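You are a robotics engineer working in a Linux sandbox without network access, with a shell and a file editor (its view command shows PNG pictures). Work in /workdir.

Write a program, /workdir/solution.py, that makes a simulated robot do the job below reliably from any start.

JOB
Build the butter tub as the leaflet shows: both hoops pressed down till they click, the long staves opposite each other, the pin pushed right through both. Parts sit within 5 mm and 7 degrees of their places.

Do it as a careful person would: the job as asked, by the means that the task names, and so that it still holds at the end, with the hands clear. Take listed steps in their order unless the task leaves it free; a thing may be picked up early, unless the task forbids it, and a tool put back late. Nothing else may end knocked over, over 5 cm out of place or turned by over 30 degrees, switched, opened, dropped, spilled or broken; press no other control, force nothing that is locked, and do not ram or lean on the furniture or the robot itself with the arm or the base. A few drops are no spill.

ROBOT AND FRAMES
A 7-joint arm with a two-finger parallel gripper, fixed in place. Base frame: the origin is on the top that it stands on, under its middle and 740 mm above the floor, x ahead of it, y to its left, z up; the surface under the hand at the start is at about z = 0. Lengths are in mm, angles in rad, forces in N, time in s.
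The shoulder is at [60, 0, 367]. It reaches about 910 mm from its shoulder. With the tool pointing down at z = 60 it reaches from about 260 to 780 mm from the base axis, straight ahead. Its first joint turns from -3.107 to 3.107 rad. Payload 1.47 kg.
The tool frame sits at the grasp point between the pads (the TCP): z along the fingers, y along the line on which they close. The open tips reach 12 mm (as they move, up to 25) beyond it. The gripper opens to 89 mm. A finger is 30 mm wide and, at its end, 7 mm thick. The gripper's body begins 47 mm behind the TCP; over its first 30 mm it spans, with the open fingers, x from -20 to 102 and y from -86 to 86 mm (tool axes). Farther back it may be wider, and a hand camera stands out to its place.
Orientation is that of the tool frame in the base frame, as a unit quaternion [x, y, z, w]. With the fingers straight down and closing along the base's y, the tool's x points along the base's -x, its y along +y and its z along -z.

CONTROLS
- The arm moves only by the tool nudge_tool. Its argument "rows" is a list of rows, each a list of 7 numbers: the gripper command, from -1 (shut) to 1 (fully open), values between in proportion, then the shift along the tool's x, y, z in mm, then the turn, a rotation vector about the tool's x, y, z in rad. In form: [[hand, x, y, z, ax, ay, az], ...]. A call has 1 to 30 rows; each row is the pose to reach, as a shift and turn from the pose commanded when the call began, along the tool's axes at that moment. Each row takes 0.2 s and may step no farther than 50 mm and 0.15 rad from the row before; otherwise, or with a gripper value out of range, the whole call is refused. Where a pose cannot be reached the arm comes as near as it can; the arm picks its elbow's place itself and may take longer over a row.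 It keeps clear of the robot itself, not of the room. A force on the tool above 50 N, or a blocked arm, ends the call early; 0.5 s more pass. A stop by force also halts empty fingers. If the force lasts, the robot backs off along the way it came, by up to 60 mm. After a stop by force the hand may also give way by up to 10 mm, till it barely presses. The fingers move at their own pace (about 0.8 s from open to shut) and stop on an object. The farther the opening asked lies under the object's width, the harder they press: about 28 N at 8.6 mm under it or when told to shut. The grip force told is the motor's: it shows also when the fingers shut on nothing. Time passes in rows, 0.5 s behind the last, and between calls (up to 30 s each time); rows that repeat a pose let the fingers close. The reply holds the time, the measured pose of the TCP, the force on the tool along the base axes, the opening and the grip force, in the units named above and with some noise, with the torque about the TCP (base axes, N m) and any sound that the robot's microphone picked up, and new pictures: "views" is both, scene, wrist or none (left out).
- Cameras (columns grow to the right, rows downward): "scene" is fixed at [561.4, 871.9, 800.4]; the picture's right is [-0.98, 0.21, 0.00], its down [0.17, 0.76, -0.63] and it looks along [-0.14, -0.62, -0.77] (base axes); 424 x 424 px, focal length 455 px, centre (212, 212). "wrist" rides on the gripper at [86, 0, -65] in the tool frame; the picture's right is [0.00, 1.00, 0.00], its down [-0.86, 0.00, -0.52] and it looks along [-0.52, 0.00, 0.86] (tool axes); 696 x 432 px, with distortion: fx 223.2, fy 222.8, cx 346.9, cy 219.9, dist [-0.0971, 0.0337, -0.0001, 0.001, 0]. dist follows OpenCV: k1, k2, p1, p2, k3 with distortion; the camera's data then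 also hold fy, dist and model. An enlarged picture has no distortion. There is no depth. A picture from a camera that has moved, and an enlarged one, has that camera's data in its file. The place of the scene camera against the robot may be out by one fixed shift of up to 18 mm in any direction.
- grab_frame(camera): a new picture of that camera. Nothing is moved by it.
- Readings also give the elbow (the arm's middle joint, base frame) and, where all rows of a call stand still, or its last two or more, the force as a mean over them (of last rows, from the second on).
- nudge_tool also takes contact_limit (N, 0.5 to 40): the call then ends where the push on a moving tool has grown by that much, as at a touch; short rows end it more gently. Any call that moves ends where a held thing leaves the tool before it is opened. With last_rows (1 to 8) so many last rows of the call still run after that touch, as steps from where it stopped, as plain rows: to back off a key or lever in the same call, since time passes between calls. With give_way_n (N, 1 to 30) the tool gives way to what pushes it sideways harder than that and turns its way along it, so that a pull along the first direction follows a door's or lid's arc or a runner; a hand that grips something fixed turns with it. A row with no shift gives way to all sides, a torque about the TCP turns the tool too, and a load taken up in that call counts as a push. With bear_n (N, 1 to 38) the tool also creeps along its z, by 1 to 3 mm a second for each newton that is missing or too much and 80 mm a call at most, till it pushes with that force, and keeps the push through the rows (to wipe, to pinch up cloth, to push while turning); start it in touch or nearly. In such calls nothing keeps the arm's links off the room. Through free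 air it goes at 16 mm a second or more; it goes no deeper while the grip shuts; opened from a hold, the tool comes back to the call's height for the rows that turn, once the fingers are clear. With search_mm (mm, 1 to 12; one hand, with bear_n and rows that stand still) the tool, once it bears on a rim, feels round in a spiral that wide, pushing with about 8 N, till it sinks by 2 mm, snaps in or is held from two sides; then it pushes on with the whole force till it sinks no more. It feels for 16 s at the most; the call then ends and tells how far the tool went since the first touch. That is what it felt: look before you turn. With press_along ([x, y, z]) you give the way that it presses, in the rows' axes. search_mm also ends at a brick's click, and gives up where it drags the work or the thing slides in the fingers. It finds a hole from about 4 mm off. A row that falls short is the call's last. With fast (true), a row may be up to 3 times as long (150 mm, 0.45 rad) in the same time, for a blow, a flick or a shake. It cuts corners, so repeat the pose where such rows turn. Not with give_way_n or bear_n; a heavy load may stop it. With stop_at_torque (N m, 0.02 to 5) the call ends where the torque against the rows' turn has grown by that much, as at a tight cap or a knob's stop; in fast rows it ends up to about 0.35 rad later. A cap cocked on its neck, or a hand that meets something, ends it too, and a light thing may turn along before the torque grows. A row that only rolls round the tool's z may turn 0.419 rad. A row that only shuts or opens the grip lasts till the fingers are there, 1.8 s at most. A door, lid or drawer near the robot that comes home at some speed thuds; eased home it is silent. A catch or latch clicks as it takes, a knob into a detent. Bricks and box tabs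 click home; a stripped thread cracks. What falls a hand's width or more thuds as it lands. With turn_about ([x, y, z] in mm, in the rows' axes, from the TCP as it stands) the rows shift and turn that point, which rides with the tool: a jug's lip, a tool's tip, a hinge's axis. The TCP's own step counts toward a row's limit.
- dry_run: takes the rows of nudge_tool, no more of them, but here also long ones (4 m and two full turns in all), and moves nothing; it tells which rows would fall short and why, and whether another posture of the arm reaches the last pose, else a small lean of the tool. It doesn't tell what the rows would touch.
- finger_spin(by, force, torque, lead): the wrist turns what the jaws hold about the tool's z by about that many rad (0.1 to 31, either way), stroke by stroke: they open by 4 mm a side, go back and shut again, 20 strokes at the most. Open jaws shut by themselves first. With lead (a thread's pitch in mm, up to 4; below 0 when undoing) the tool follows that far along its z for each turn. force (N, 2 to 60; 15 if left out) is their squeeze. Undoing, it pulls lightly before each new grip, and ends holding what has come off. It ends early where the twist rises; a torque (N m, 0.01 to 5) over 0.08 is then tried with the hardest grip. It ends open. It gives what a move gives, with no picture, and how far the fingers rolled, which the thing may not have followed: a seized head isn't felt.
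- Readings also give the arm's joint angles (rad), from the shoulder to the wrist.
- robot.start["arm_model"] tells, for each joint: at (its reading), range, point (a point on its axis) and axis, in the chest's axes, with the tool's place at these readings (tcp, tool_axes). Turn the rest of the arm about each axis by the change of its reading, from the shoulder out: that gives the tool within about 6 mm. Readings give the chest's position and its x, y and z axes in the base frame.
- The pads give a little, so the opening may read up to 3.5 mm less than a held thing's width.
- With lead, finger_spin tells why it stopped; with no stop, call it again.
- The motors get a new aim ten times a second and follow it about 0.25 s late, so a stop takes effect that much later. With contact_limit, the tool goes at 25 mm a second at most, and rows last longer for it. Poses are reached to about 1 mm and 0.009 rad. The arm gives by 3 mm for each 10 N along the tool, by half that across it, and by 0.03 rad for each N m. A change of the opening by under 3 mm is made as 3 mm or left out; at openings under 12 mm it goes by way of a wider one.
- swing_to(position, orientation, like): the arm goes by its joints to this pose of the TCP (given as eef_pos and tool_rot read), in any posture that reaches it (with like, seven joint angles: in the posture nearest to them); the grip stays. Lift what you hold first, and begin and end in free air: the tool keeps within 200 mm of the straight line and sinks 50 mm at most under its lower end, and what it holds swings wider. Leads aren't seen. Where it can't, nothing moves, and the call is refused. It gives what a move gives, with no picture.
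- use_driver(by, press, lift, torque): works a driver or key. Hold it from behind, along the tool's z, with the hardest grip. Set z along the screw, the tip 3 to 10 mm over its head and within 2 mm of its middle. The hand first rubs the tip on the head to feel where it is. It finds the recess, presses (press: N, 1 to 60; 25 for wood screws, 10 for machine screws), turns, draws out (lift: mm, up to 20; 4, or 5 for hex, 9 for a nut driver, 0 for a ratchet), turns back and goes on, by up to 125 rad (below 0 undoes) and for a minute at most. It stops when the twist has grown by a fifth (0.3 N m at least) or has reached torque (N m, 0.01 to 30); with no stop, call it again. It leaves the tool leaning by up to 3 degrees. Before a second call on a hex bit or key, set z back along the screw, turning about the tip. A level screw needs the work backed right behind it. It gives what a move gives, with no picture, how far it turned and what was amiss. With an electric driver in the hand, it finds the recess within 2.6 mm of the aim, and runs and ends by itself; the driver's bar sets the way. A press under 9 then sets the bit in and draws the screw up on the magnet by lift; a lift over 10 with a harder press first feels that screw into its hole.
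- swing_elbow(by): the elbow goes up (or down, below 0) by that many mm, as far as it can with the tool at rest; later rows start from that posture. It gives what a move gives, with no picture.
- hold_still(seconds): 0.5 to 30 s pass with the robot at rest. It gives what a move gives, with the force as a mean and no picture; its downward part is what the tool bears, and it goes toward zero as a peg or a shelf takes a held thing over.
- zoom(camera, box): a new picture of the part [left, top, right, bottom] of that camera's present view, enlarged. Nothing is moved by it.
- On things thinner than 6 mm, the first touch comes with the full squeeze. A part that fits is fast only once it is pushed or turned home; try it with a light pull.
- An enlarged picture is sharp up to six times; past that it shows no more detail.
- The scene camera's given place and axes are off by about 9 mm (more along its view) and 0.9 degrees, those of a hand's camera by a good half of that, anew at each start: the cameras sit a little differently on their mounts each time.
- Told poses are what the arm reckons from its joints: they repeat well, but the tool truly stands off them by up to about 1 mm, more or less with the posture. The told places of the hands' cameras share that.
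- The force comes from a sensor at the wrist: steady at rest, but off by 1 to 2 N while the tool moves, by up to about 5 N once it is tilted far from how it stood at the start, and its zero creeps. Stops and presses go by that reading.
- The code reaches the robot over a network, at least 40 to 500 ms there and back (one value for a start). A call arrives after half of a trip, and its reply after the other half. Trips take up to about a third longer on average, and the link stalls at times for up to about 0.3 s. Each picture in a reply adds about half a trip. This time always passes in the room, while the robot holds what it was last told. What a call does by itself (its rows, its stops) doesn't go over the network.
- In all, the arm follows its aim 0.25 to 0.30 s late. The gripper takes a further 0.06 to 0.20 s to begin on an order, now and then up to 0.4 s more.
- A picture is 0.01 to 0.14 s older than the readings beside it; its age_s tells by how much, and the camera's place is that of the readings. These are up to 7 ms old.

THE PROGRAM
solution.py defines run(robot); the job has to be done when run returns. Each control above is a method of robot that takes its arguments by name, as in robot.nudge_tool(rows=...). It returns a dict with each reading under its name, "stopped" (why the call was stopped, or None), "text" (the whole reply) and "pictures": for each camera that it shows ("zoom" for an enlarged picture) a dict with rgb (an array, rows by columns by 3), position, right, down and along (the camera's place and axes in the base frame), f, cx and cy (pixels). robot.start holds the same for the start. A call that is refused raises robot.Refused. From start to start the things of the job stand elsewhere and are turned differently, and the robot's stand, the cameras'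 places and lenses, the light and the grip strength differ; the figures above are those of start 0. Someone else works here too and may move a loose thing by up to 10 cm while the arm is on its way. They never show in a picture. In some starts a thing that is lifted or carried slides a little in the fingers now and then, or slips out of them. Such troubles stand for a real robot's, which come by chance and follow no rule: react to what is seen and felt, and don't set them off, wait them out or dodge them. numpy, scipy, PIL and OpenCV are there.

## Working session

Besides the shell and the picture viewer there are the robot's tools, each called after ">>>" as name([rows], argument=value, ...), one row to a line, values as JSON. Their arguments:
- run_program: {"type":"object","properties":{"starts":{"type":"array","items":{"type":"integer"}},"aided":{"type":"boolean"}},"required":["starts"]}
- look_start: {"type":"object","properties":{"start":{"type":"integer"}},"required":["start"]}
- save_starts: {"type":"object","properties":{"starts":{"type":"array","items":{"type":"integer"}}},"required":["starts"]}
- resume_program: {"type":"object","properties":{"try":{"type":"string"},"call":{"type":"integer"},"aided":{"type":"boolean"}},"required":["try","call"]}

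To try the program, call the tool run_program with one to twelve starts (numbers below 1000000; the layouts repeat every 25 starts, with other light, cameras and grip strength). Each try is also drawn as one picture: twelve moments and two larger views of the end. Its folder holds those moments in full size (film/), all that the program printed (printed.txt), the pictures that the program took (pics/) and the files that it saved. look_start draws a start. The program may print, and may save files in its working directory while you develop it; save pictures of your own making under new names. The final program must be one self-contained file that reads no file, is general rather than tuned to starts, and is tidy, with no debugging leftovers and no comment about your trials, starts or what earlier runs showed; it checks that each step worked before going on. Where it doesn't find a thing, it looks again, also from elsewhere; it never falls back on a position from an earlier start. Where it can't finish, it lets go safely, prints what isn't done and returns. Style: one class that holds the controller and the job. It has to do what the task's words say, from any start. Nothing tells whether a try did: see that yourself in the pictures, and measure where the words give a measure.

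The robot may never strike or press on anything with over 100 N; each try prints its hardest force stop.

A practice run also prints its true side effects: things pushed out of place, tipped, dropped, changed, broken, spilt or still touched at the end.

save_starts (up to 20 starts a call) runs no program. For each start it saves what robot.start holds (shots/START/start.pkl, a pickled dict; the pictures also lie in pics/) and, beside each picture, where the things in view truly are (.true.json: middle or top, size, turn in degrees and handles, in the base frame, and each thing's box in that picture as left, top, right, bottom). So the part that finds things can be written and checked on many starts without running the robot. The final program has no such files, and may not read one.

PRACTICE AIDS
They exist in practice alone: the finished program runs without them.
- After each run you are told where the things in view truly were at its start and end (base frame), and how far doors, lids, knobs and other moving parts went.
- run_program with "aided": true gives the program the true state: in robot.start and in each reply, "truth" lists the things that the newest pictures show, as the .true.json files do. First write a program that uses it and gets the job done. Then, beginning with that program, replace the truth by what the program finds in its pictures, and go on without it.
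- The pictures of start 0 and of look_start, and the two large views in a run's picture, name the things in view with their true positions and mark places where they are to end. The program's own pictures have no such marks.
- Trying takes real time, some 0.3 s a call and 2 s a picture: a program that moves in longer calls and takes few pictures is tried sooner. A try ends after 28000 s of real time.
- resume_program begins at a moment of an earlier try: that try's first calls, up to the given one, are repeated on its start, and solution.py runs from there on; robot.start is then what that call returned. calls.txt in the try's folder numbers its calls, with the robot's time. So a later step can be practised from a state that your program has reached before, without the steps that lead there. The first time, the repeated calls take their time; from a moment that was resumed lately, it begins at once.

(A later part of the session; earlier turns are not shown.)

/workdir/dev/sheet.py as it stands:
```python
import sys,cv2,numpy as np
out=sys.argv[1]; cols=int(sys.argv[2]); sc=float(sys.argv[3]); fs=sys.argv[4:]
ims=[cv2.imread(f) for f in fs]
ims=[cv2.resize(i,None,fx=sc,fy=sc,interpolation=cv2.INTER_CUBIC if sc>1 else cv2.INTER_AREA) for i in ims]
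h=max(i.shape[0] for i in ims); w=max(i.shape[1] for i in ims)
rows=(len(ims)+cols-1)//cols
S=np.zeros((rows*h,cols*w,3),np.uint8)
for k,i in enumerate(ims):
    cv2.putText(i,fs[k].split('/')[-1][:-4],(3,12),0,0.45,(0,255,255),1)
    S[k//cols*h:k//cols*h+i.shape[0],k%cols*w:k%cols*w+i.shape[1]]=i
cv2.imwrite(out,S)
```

>>> run_program(starts=[10], aided=true)

```text
start 10: the program ran to its end; ended at 18 s after 9 calls; force stops 0; side effects: none; picture: runs/008_start10/film.png
truly, at the start (base frame, mm): long stave middle [306.0, 323.0, 77.0], turned -90.0 degrees; short stave middle [216.0, 324.0, 58.0], turned -90.0 degrees; short stave middle [215.0, 254.0, 58.0], turned -90.0 degrees; short stave middle [215.0, 184.0, 58.0], turned -90.0 degrees; long stave middle [304.0, 113.0, 77.0], turned -90.0 degrees; short stave middle [215.0, 114.0, 58.0], turned -90.0 degrees; short stave middle [305.0, 253.0, 58.0], turned -90.0 degrees; short stave middle [305.0, 183.0, 58.0], turned -90.0 degrees; tub lid middle [285.0, 489.0, 17.0], turned 68.0 degrees; locking pin middle [462.0, -257.0, 22.0], turned -53.0 degrees; wide hoop middle [182.0, -260.0, 14.0], turned -85.0 degrees; narrow hoop middle [191.0, -462.0, 10.0], turned -95.0 degrees; pin rest middle [460.0, -255.0, 12.0], turned -53.0 degrees; juniper billet middle [590.0, -450.0, 28.0], turned -92.0 degrees; tub bottom middle [270.0, -70.0, 15.0], turned -90.0 degrees; tub leaflet middle [548.0, 74.0, 133.0], turned -93.0 degrees
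truly, at the end (base frame, mm): long stave middle [306.0, 323.0, 77.0], turned -90.0 degrees; short stave middle [216.0, 324.0, 58.0], turned -90.0 degrees; short stave middle [215.0, 254.0, 58.0], turned -90.0 degrees; short stave middle [215.0, 184.0, 58.0], turned -90.0 degrees; long stave middle [304.0, 113.0, 77.0], turned -90.0 degrees; short stave middle [305.0, 253.0, 58.0], turned -90.0 degrees; short stave middle [305.0, 183.0, 58.0], turned -90.0 degrees; tub lid middle [285.0, 489.0, 17.0], turned 68.0 degrees; locking pin middle [462.0, -257.0, 22.0], turned -53.0 degrees; wide hoop middle [182.0, -260.0, 14.0], turned -85.0 degrees; narrow hoop middle [191.0, -462.0, 10.0], turned -95.0 degrees
swing [351.097 244.259 520.   ] err [ 0.003 -0.059 -0.1  ] [ 0.003  0.004 -0.001] q [0.775, -0.67, -0.644, 2.847, 1.89, 1.346, -2.484] None 6.6
swing [427.052  98.351 520.   ] err [-0.352 -0.151 -0.1  ] [-0.001 -0.002  0.005] q [-0.075, -0.934, 0.098, 3.042, 2.639, 1.129, -2.585] None 9.4
swing [ 389.09 -190.    520.  ] err [0.31 0.3  0.2 ] [-0.001  0.004 -0.002] q [-0.312, -0.74, 0.288, 2.948, -2.157, 1.318, 2.499] None 17.0
```

```bash
cd /workdir; python3 dev/sheet.py dev/a.png 2 1.0 runs/008_start10/pics/00[1-9]*wrist.png runs/007_start10/film/09* runs/007_start10/film/1*
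```

```text
(no output)
```

View /workdir/dev/a.png

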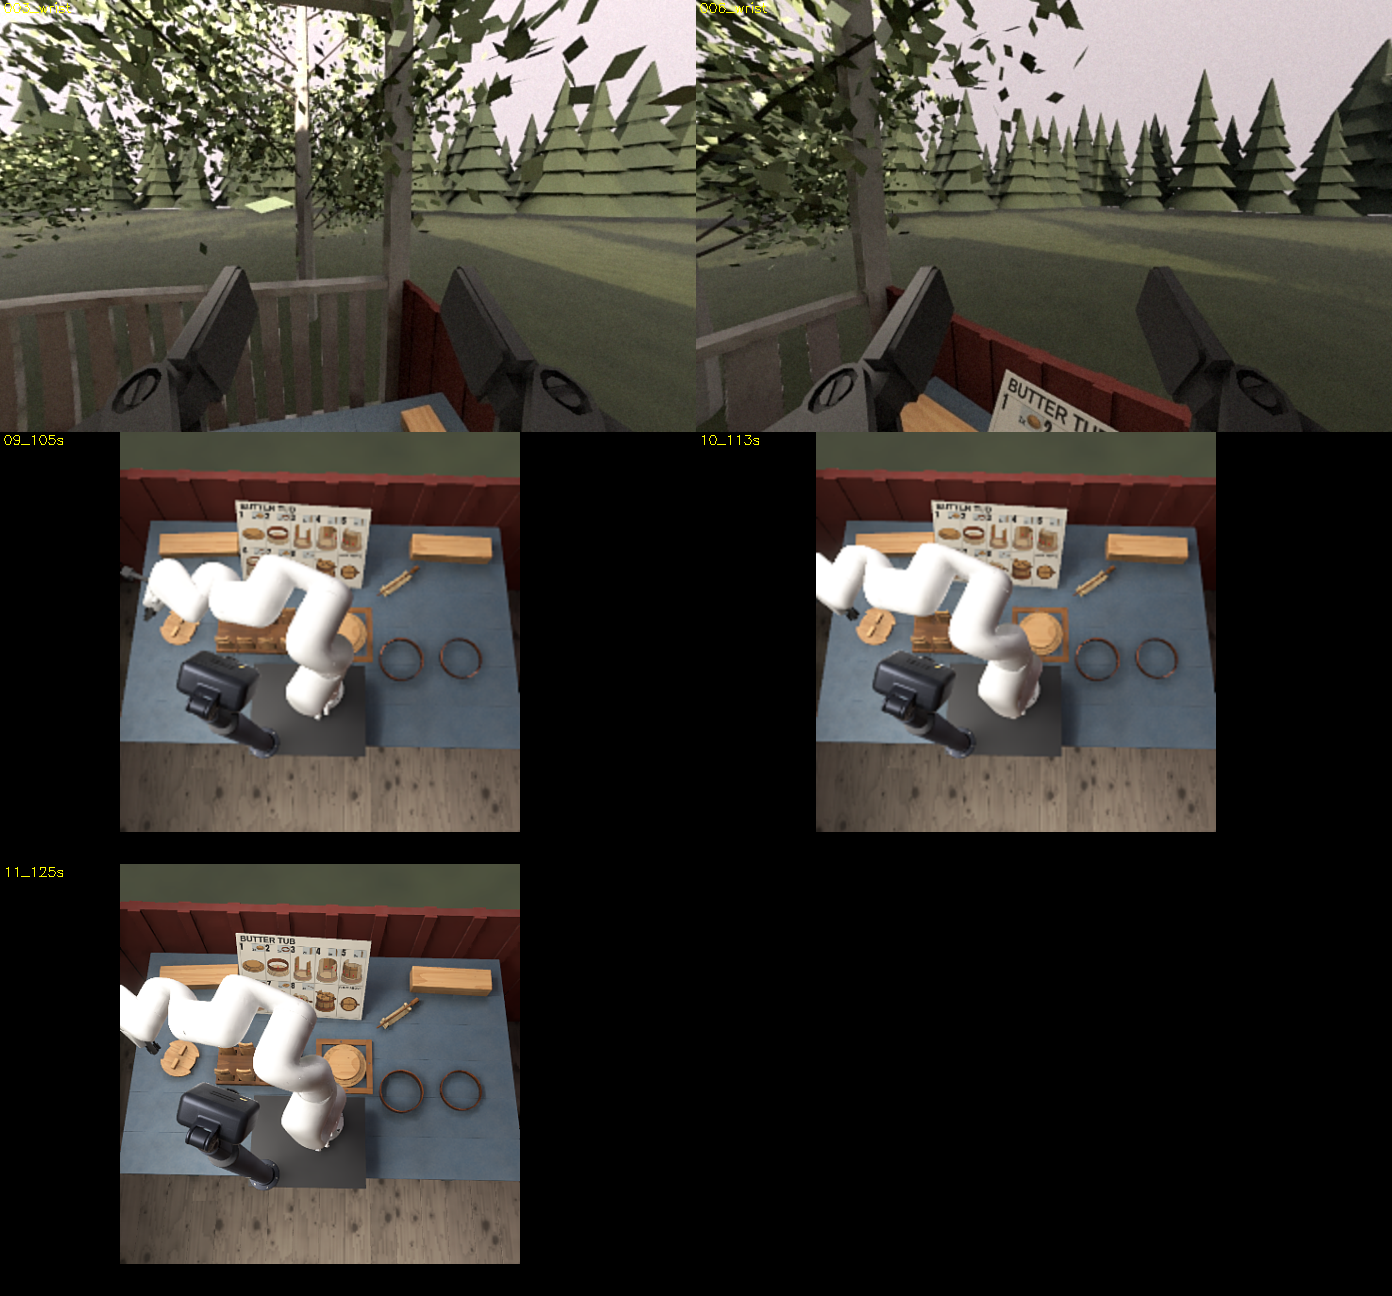

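```bash
cd /workdir; cat > dev/leaf.py <<'E'
import json,pickle,numpy as np,cv2,glob
np.set_printoptions(precision=1,suppress=True)
def tf(s):
    for c in('scene','wrist'):
        for x in json.load(open(f'shots/{s}/pics/000_{c}.true.json'))['things']:
            if x['name']=='tub bottom':
                a=np.radians(x['yaw']); return np.array([[np.cos(a),np.sin(a),0],[-np.sin(a),np.cos(a),0],[0,0,1]]),np.array(x['centre'][:2]+[0])
rays=[]
def ray(c,u,s):
    M,o=tf(s); x=np.array([(u[0]-c['cx'])/c['f'],(u[1]-c['cy'])/c['f']]); 
    if 'dist' in c: x=x/(1+c['dist'][0]*(x@x))
    d=np.array(c['right'])*x[0]+np.array(c['down'])*x[1]+np.array(c['along']); d/=np.linalg.norm(d)
    rays.append((M@(np.array(c['position'])-o),M@d))
for s,u in((1,(8,186)),(6,(2,48)),(16,(-8,246))):
    ray(pickle.load(open(f'shots/{s}/start.pkl','rb'))['pictures']['scene'],u,s)
f=sorted(glob.glob('runs/008_start10/pics/*wrist.json'))[1]; ray(json.load(open(f)),(268,205),10)
A=sum(np.eye(3)-np.outer(d,d) for p,d in rays); b=sum((np.eye(3)-np.outer(d,d))@p for p,d in rays)
X=np.linalg.solve(A,b); print(X,[np.linalg.norm(np.cross(X-p,d)).round() for p,d in rays])
M,o=tf(10); print('in base of 10',M.T@X+o)
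E
python3 dev/leaf.py; grep -n -B12 -A8 "leant" runs/007_start10/printed.txt | head -60 | cut -c1-250
```

```text
[-588.8   -0.1  556.4] [np.float64(7.0), np.float64(10.0), np.float64(10.0), np.float64(4.0)]
in base of 10 [269.9 518.8 556.4]
50-swing [318.345 475.528 300.   ] err [-65.545  18.872  -2.6  ] [ 0.043 -0.19   2.59 ] q [1.166, 0.157, 0.04, 1.965, -0.023, 0.918, -0.991] the arm was blocked (hand on something outside); the commanded pose is now the measured one 118.7
51-go [318.345 475.528 137.668] err [-64.545  23.072 156.432] [ 0.04  -0.209  2.593] F [-0.3, -0.2, -0.4] q [1.164, 0.164, 0.044, 1.969, -0.024, 0.892, -0.991] stopped in row 2: the arm was blocked (hand on something outside); the commanded pose is n
52-clock: 119.8
53-eef_pos: [253.8, 498.6, 294.1]
54-tool_rot: [0.447, 0.892, 0.058, 0.001]
55-wrist_force: [-0.3, -0.2, -0.4]
56-moment: [0.03, -0.06, 0.01]
57-opening: 88.8
58-grip_force: 0.0
59-joint angles: [1.164, 0.164, 0.044, 1.969, -0.024, 0.892, -0.991]
60-elbow: [97.0, 93.0, 647.1]
61-joints allow a turn about the tool's z of: [4.014, -2.094]
62:the wrist leant on something, up to 40 N
63-chest position: [-0.0, -0.0, 367.0]
64-chest axes: [[1.0, 0.0, 0.0001], [0.0, 1.0, 0.0001], [-0.0001, -0.0001, 1.0]]
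65-hardest press of base, trunk or arm so far: 55 N
66-stops so far: 3
67-stopped in row 2: the arm was blocked (hand on something outside); the commanded pose is now the measured one
68-go [253.8 498.6 300. ] err [-0.3 -1.2 -1.6] [-0.001  0.003  0.   ] F [-0.3, -0.3, -0.5] q [1.162, 0.157, 0.044, 1.963, -0.024, 0.908, -0.991] None 121.5
69-swing [216.988 516.479 300.   ] err [ 38.412 -21.379  -1.5  ] [ 0.466  0.441 -0.486] q [1.162, 0.157, 0.044, 1.963, -0.038, 0.915, -0.995] the arm was blocked (hand on something outside); the commanded pose is now the measured one 122.6
70-go [216.988 516.479  95.068] err [ 39.712 -18.279 201.732] [ 0.481  0.439 -0.492] F [-0.2, -0.2, -0.5] q [1.161, 0.161, 0.044, 1.967, -0.042, 0.894, -0.983] stopped in row 2: the arm was blocked (hand on something outside); the commanded pose is n
71-clock: 123.7
72-eef_pos: [256.7, 498.2, 296.8]
73-tool_rot: [0.447, 0.892, 0.061, 0.006]
74-wrist_force: [-0.2, -0.2, -0.5]
75-moment: [0.05, -0.03, 0.0]
76-opening: 88.8
77-grip_force: 0.0
78-joint angles: [1.161, 0.161, 0.044, 1.967, -0.042, 0.894, -0.983]
79-elbow: [97.0, 92.0, 647.8]
80-joints allow a turn about the tool's z of: [4.014, -2.094]
81:the wrist leant on something, up to 54 N
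82-chest position: [-0.0, 0.1, 367.0]
83-chest axes: [[1.0, 0.0, 0.0], [0.0, 1.0, 0.0], [0.0, 0.0, 1.0]]
84-hardest press of base, trunk or arm so far: 55 N
85-stops so far: 5
86-stopped in row 2: the arm was blocked (hand on something outside); the commanded pose is now the measured one
87-refused lid 100 65 it found no way there; nothing moved
```

```bash
cd /workdir
cat > dev/vis.py <<'E'
import numpy as np, cv2
from scipy.spatial.transform import Rotation as Ro
from scipy.optimize import least_squares
np.set_printoptions(precision=3,suppress=True,linewidth=170)
def cam(c,D):
    C=np.c_[c['right'],c['down'],c['along']]
    U,_,V=np.linalg.svd(C); C=U@V
    return np.asarray(c['position'])+C@D[:3], C@Ro.from_rotvec(np.asarray(D[3:6])/1000).as_matrix()
def pj(c,D,P):
    o,C=cam(c,D); q=(P-o)@C; x,y=q[...,0]/q[...,2],q[...,1]/q[...,2]
    if 'dist' in c:
        k1,k2,p1,p2,k3=c['dist']; r2=x*x+y*y; f=1+k1*r2+k2*r2*r2
        x,y=x*f+2*p1*x*y+p2*(r2+2*x*x),y*f+p1*(r2+2*y*y)+2*p2*x*y
    return np.stack([c['f']*x+c['cx'],c.get('fy',c['f'])*y+c['cy']],-1)-.5
def back(c,D,u,z):
    o,C=cam(c,D); u=np.asarray(u,float)+.5
    d=np.stack([(u[...,0]-c['cx'])/c['f'],(u[...,1]-c['cy'])/c['f'],np.ones(u.shape[:-1])],-1)@C.T
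    return o+d*((z-o[2])/d[...,2])[...,None]
def circ(c,r,z,n=90,a0=0,a1=2*np.pi):
    a=a0+(np.arange(n)+.5)/n*(a1-a0)
    return np.c_[c[0]+r*np.cos(a),c[1]+r*np.sin(a),np.full(n,z)],np.c_[-np.sin(a),np.cos(a),np.zeros(n)]
def seg(A,B,n=12):
    A,B=np.asarray(A,float),np.asarray(B,float); t=(np.arange(n)+.5)[:,None]/n
    return A+t*(B-A),np.tile((B-A)/np.linalg.norm(B-A),(n,1))
def hits(img,u,t,reach):
    n=np.c_[-t[:,1],t[:,0]]; s=np.arange(-reach-1,reach+1.01,.5)
    pr=0
    for k in(-2,-1,0,1,2):
        m=(u+k*t)[:,None,:]+s[None,:,None]*n[:,None,:]
        pr=pr+cv2.remap(img,m[...,0].astype('f4'),m[...,1].astype('f4'),cv2.INTER_LINEAR,borderMode=cv2.BORDER_REPLICATE)/5
    g=np.linalg.norm(pr[:,2:]-pr[:,:-2],axis=2); s=s[1:-1]
    k=np.argmax((g*np.exp(-.5*(s/reach)**2))[:,1:-1],1)+1; i=np.arange(len(u))
    a,b,c=g[i,k-1],g[i,k],g[i,k+1]; den=a-2*b+c
    off=s[k]+.5*np.clip(.5*(a-c)/np.where(den<0,den,-1),-1,1)
    H,W=img.shape[:2]
    ok=(b>=a)&(b>=c)&(b>2.5)&(u[:,0]>3)&(u[:,0]<W-4)&(u[:,1]>3)&(u[:,1]<H-4)
    return u+off[:,None]*n,n,ok
def fit(pics,model,x0,free,getD,reaches=(12,8,5,3,2,2),show=None):
    """model(x,eye)-> P,T,vis"""
    x=np.array(x0,float); imgs=[cv2.GaussianBlur(p['rgb'].astype('f4'),(0,0),.8) for p in pics]
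    for reach in reaches:
        obs=[]
        for p,im in zip(pics,imgs):
            D=getD(x); eye=cam(p,D)[0]; P,T,v=model(x,eye); u=pj(p,D,P); t=pj(p,D,P+T*.1)-u; t/=np.linalg.norm(t,axis=1)[:,None]
            h,n,ok=hits(im,u,t,reach); obs.append((eye,h,n,ok&v))
        def res(y):
            z=x.copy(); z[free]=y
            return np.concatenate([((pj(p,getD(z),model(z,e)[0])-h)*n).sum(1)[ok] for p,(e,h,n,ok) in zip(pics,obs)])
        r=least_squares(res,x[free],loss='cauchy',f_scale=max(.5,reach/5),diff_step=None); x[free]=r.x
    print('n',len(r.fun),'med',np.median(abs(r.fun)))
    if show:
        out=[]
        for p,(e,h,n,ok) in zip(pics,obs):
            im=cv2.resize(p['rgb'][:,:,::-1],None,fx=1.2,fy=1.2,interpolation=cv2.INTER_CUBIC); P,T,v=model(x,e); u=pj(p,getD(x),P)
            for a,o,w in zip(u,ok,v):
                if w: cv2.circle(im,tuple(np.int32(((a+.5)*1.2-.5)*16)),14,(0,255,0) if o else (0,0,255),-1,cv2.LINE_AA,4)
            out.append(cv2.resize(im,(835,520)))
        out+=[out[0]*0]*(len(out)%2)
        cv2.imwrite(show,np.vstack([np.hstack(out[i:i+2]) for i in range(0,len(out),2)]))
    return x
E
cat > dev/m1.py <<'E'
import sys; sys.path.insert(0,'dev')
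from vis import *; import pickle
S=pickle.load(open('dev/set10.pkl','rb'))
pics=[s['pic'] for s in S if s['tag']=='bottom']
for s in S:
    R=Ro.from_quat(s['q']).as_matrix(); print(s['tag'],R.T@(s['pic']['position']-s['p']),s['j'])
# screws by hand (sheet scale .8)
obs=[(0,(130,176),(0,1)),(0,(437,144),(0,-1)),(0,(296,272),(-1,0)),(1,(685-557,173),(-1,0)),(1,(993-557,142),(1,0)),(1,(851-557,271),(0,-1)),
(3,(257,366-347),(0,-1)),(3,(133,513-347),(1,0)),(3,(442,491-347),(-1,0)),(4,(679-557,434-347),(1,0)),(4,(978-557,408-347),(0,-1))]
def res(x): return np.concatenate([pj(pics[i],x[:6],np.array([x[6]+x[8]*d[0],x[7]+x[8]*d[1],x[9]]))-np.array(u)/.8 for i,u,d in obs]+[x[:6]/10])
r=least_squares(res,[0]*6+[270,-70,88,8]); print(r.x,r.fun)
E
python3 dev/m1.py
```

```text
bottom [ 86.799  -0.774 -65.8  ] [-0.094, -0.426, -0.206, 2.937, -0.143, 0.627, -0.164]
bottom [ 86.979   0.162 -65.432] [-0.075, -0.721, -0.049, 3.119, -0.042, 0.745, -1.649]
bottom [ 86.436  -0.559 -65.814] [1.269, -2.028, -1.014, 3.164, -1.436, 2.293, 2.094]
bottom [ 85.292  -0.063 -65.545] [-0.986, -0.003, 0.178, 2.728, 0.407, 0.771, 0.417]
bottom [ 85.553  -0.734 -65.212] [-0.258, 0.257, -0.246, 2.484, 0.241, 0.916, 0.075]
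wide [ 86.264  -0.935 -65.682] [-0.52, -0.066, -0.531, 2.759, -0.164, 0.496, -0.553]
wide [ 85.464  -0.445 -65.388] [-1.239, 0.138, -0.002, 2.517, 0.117, 0.721, 0.236]
narrow [ 86.599  -0.794 -65.237] [-1.7, 0.283, 0.496, 2.642, 0.522, -0.243, -0.567]
narrow [ 86.999  -0.267 -65.414] [-1.274, 0.358, 0.072, 2.208, -0.169, 0.583, -1.412]
narrow [ 85.456   0.163 -65.401] [-1.541, 0.476, 0.068, 2.033, 0.276, 0.752, 0.92]
pin [ 86.057   0.287 -65.865] [-0.253, 0.506, -0.117, 1.923, -0.387, 1.005, 2.395]
pin [ 87.17   -0.19  -65.476] [-0.592, 0.297, -0.016, 2.258, 0.36, 0.553, -1.557]
pin [ 85.257   0.34  -65.279] [-0.553, 0.326, -0.244, 2.288, 0.742, 0.621, 1.08]
lid [ 87.929  -0.205 -65.154] [1.025, 0.34, 0.117, 2.47, 0.075, -0.12, -0.14]
lid [ 86.042   0.548 -65.329] [1.176, 0.494, 0.038, 2.004, -0.072, 0.531, -1.107]
lid [ 86.594   0.849 -65.713] [1.164, 0.164, 0.044, 1.969, -0.024, 0.892, -0.991]
lid [ 86.38    1.032 -65.788] [1.161, 0.161, 0.044, 1.967, -0.042, 0.894, -0.983]
[  9.686   5.727  10.375  -6.589 -48.787  85.114 269.438 -69.716  86.365  14.075] [ 2.54  -3.683  2.774  2.305 -0.636  1.704  0.615 -2.506  0.539  1.888 -1.833  0.666  7.352 -1.811 -3.106  2.759 -4.327 -3.668 -2.77   3.806 -2.799 -1.146  0.969  0.573
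  1.038 -0.659 -4.879  8.511]
```

```bash
cd /workdir; cat > dev/m1.py <<'E'
import sys; sys.path.insert(0,'dev')
from vis import *; import pickle
S=pickle.load(open('dev/set10.pkl','rb'))
pics=[s['pic'] for s in S if s['tag']=='bottom']
for s in S:
    R=Ro.from_quat(s['q']).as_matrix(); print(s['tag'],s['p'],s['pic']['position']-s['p']-R@[86.2,0,-65.5])
obs=[(0,(130,176),0),(0,(437,144),1),(0,(296,272),2),(1,(685-557,173),2),(1,(993-557,142),3),(1,(851-557,271),1),
(3,(257,366-347),1),(3,(133,513-347),3),(3,(442,491-347),2),(4,(679-557,434-347),3),(4,(978-557,408-347),1),(2,(1250-1114,104),3),(2,(1458-1114,20),1),(2,(1534-1114,227),2),(2,(1334-1114,304),0)]
def res(x): return np.concatenate([pj(pics[i],x[:6],np.array([*x[7+2*d:9+2*d],x[6]]))-np.array(u)/.8 for i,u,d in obs]+[x[:6]/10])
r=least_squares(res,[0]*6+[8,270,18,270,-158,182,-70,358,-70]); print(r.x,r.fun)
E
python3 dev/m1.py
```

```text
bottom [317.6, -70.3, 175.7] [0.6   0.772 0.3  ]
bottom [269.3, -22.2, 175.2] [ 0.164  0.779 -0.065]
bottom [258.1, -45.0, 208.9] [0.522 0.215 0.385]
bottom [270.2, -152.7, 124.5] [0.061 0.813 0.407]
bottom [316.6, -116.9, 102.1] [0.019 1.018 0.06 ]
wide [216.0, -272.2, 134.6] [0.39  0.853 0.176]
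wide [181.9, -316.4, 126.3] [0.445 0.742 0.066]
narrow [180.8, -433.9, 132.5] [ 0.908 -0.173 -0.059]
narrow [224.2, -449.4, 131.2] [ 0.653  0.521 -0.14 ]
narrow [142.1, -489.9, 122.2] [0.564 0.515 0.08 ]
pin [485.5, -239.0, 144.6] [0.059 0.403 0.264]
pin [464.7, -254.5, 147.7] [0.649 0.728 0.161]
pin [408.9, -296.2, 129.0] [0.562 0.854 0.097]
lid [274.4, 461.2, 139.4] [0.447 1.658 0.451]
lid [256.9, 520.7, 136.6] [ 0.502  0.299 -0.112]
lid [253.8, 498.6, 294.1] [0.43  0.797 0.32 ]
lid [256.7, 498.2, 296.8] [0.697 0.726 0.411]
[  -0.754    1.787    9.615  -12.055   -1.12     1.528   10.763  259.919   17.775  279.873 -156.24   182.971  -79.064  357.017  -59.456] [ 0.061 -0.603  0.117 -0.065 -0.825  1.344  0.371  0.215  0.281 -0.223  0.099  0.323  0.276 -0.586  0.319 -0.777 -0.53  -0.316 -0.267  0.433 -0.022  0.551  0.207 -0.28
 -0.849  0.166  0.275 -0.352  0.406  0.31  -0.075  0.179  0.961 -1.205 -0.112  0.153]
```

```bash
cd /workdir; cat > dev/m2.py <<'E'
import sys; sys.path.insert(0,'dev')
from vis import *; import pickle
S=pickle.load(open('dev/set10.pkl','rb'))
pics=[s['pic'] for s in S if s['tag']=='bottom']
D=np.array([-0.754,1.787,9.615,-12.055,-1.12,1.528])
# rectified radial-z sections: print edge loci
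names='cx cy yaw fo fi fh r0 h0 r1 h1 r2 h2'.split()
def model(x,eye):
    cx,cy,yaw,fo,fi,fh,r0,h0,r1,h1,r2,h2=x[6:]
    out=[]; c=np.array([cx,cy,0]); 
    for k in range(4):
        a=yaw+k*np.pi/2; e=np.array([np.cos(a),np.sin(a),0]); t=np.array([-e[1],e[0],0]); z=np.array([0,0,fh])
        P,T=seg(c+e*fo-t*fo*.95+z,c+e*fo+t*fo*.95+z,20); out.append((P,T,np.ones(20,bool)))
        for s in(-1,1):
            P,T=seg(c+e*fi+s*t*40+z,c+e*fi+s*t*70+z,5); out.append((P,T,np.ones(5,bool)))
    for r,h in((r0,h0),(r1,h1),(r2,h2)):
        P,T=circ(c,r,h,60); out.append((P,T,np.ones(60,bool)))
    return [np.concatenate(a) for a in zip(*out)]
x=fit(pics,model,[*D,270,-69.3,0,100,77,9,76,12,66,16,52,30],np.arange(18),lambda x:x[:6],show='dev/a.png',reaches=(6,5,3,2,2))
print(x[:6],dict(zip(names,x[6:].round(2).tolist())))
E
python3 dev/m2.py
```

```text
n 1113 med 0.17249198523059284
[ -0.944   1.897  10.757 -12.165  -0.255  -0.293] {'cx': 269.97, 'cy': -69.22, 'yaw': -0.0, 'fo': 96.2, 'fi': 76.62, 'fh': 10.48, 'r0': 75.58, 'h0': 13.78, 'r1': 66.43, 'h1': 16.09, 'r2': 52.27, 'h2': 31.65}
```

View /workdir/dev/a.png

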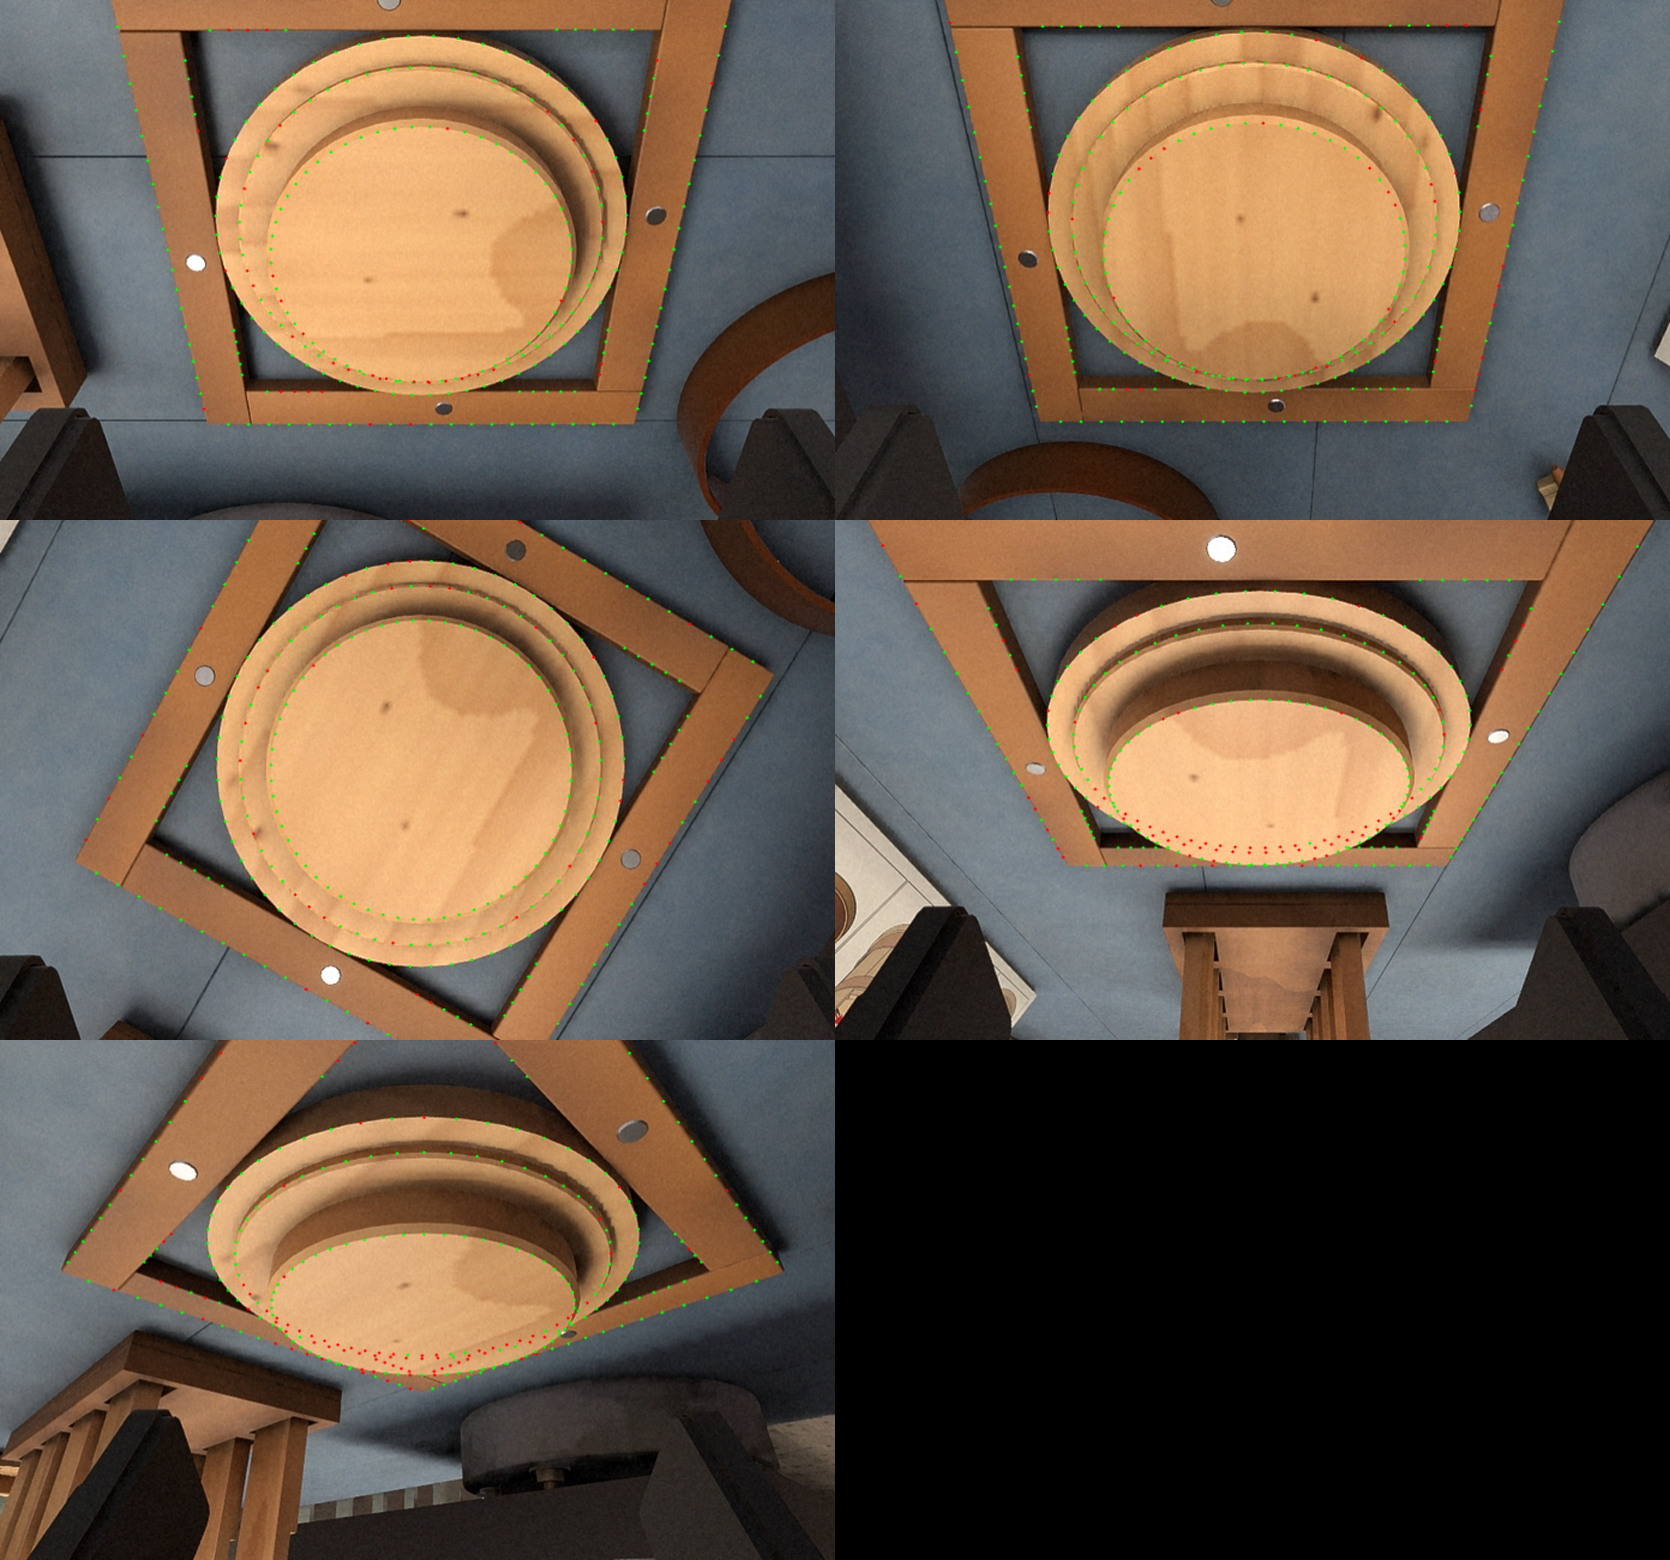

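```bash
cd /workdir; cat > dev/m3.py <<'E'
import sys; sys.path.insert(0,'dev')
from vis import *; import pickle
S=pickle.load(open('dev/set10.pkl','rb'))
G=lambda t:[s['pic'] for s in S if s['tag']==t]
D=np.array([-0.944,1.897,10.757,-12.165,-0.255,-0.293])
def cat(out): return [np.concatenate(a) for a in zip(*out)]
def facing(P,c,eye,lim=.3):
    n=(P-c)[:,:2]; n=n/np.linalg.norm(n,axis=1)[:,None]; v=eye-P; v/=np.linalg.norm(v,axis=1)[:,None]
    return (n*v[:,:2]).sum(1)
names='cx cy yaw fo fi fh r0 h0 r1 h1 r2 h2 r3 h3 r4 h4'.split()
def model(x,eye):
    cx,cy,yaw,fo,fi,fh,r0,h0,r1,h1,r2,h2,r3,h3,r4,h4=x[6:]
    out=[]; c=np.array([cx,cy,0]); 
    for k in range(4):
        a=yaw+k*np.pi/2; e=np.array([np.cos(a),np.sin(a),0]); t=np.array([-e[1],e[0],0]); z=np.array([0,0,fh])
        P,T=seg(c+e*fo-t*fo*.95+z,c+e*fo+t*fo*.95+z,20); out.append((P,T,np.ones(20,bool)))
        for s in(-1,1):
            P,T=seg(c+e*fi+s*t*40+z,c+e*fi+s*t*70+z,5); out.append((P,T,np.ones(5,bool)))
    for r,h,l in((r0,h0,-.5),(r2,h2,-2),(r3,h3,.3),(r3,h4,.4),(r4,h4,.5),(r1,h1,.5)):
        P,T=circ(c,r,h,60); out.append((P,T,facing(P,c,eye)>l))
    return cat(out)
x0=[*D-[0,0,1.5,0,0,0],270,-69.3,0,96.5,77,9,76,12,67,14.5,52.5,30,54.5,27,65.5,16]
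x=fit(G('bottom'),model,x0,[i for i in range(22) if i not in(17,)],lambda x:x[:6],reaches=(4,3,2,2,1.5))
print(x[:6],dict(zip(names,x[6:].round(2).tolist()))); D=x[:6]; np.save('dev/D10.npy',D)
def hoop(x,eye):
    c=np.array([x[0],x[1],0]); ro,ri,h,rb,rob=x[2:]; out=[]
    P,T=circ(c,ro,h); out.append((P,T,facing(P,c,eye)>-.05))
    P,T=circ(c,ro,h); out.append((P,T,facing(P,c,eye)<-.3))
    P,T=circ(c,ri,h); out.append((P,T,np.ones(90,bool)))
    P,T=circ(c,rb,0); out.append((P,T,facing(P,c,eye)<-.2))
    P,T=circ(c,rob,0); out.append((P,T,facing(P,c,eye)>.2))
    return cat(out)
print('wide',fit(G('wide'),hoop,[182,-259.3,72.5,68,28,68,72.5],np.arange(7),lambda x:D,reaches=(4,3,2,2),show='dev/b.png'))
print('narrow',fit(G('narrow'),hoop,[191,-461.5,69,65,19,65,69],np.arange(7),lambda x:D,reaches=(4,3,2,2),show='dev/c.png'))
def lid(x,eye):
    cx,cy,yaw,R,rn,al,h,c0,c1,cw,ch=x; c=np.array([cx,cy,0]); out=[]
    for k in(0,np.pi):
        P,T=circ(c,R,h,30,yaw+k+al,yaw+k+np.pi-al); out.append((P,T,np.ones(30,bool)))
        P,T=circ(c,rn,h,12,yaw+k-al,yaw+k+al); out.append((P,T,np.ones(12,bool)))
        for s in(-1,1):
            e=np.array([np.cos(yaw+k+s*al),np.sin(yaw+k+s*al),0]); P,T=seg(c+e*rn+[0,0,h],c+e*R+[0,0,h],4); out.append((P,T,np.ones(4,bool)))
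            e=np.array([np.cos(yaw+k),np.sin(yaw+k),0]); t=np.array([-e[1],e[0],0]); z=[0,0,ch]
            P,T=seg(c+t*(c0+3)+s*e*cw+z,c+t*(c1-3)+s*e*cw+z,8); out.append((P,T,np.ones(8,bool)))
        for q in(c0,c1):
            P,T=seg(c+t*q-e*4+z,c+t*q+e*4+z,4); out.append((P,T,np.ones(4,bool)))
    return cat(out)
print('lid cx,cy,yaw,R,rn,al,h,c0,c1,cw,ch',fit(G('lid'),lid,[285,489.7,np.radians(68),66,55,.49,18,8,45,7,33],np.arange(11),lambda x:D,reaches=(10,6,4,3,2,2),show='dev/a.png'))
p=G('pin')[0]
cv2.imwrite('dev/d.png',np.vstack([cv2.resize(p['rgb'][130:290,:,::-1],None,fx=2.4,fy=2.4,interpolation=cv2.INTER_CUBIC) for p in G('pin')]))
E
python3 dev/m3.py
```

```text
n 722 med 0.19266557450165206
[ -0.954  -0.044  11.16  -16.917  -0.071  -0.874] {'cx': 269.98, 'cy': -69.27, 'yaw': -0.0, 'fo': 96.36, 'fi': 76.82, 'fh': 9.35, 'r0': 75.77, 'h0': 12.33, 'r1': 65.15, 'h1': 13.33, 'r2': 52.45, 'h2': 30.0, 'r3': 54.44, 'h3': 28.14, 'r4': 65.81, 'h4': 16.29}
n 370 med 0.24762053955900448
wide [ 181.816 -259.151   71.805   68.888   28.362   69.356   71.521]
n 504 med 0.21769980561149277
narrow [ 190.821 -460.765   68.251   65.441   19.042   64.784   68.162]
n 327 med 0.21649763838819863
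lid cx,cy,yaw,R,rn,al,h,c0,c1,cw,ch [286.682 488.221   1.18   65.995  54.665   0.474  14.657   7.827  44.817   6.65   30.226]
```

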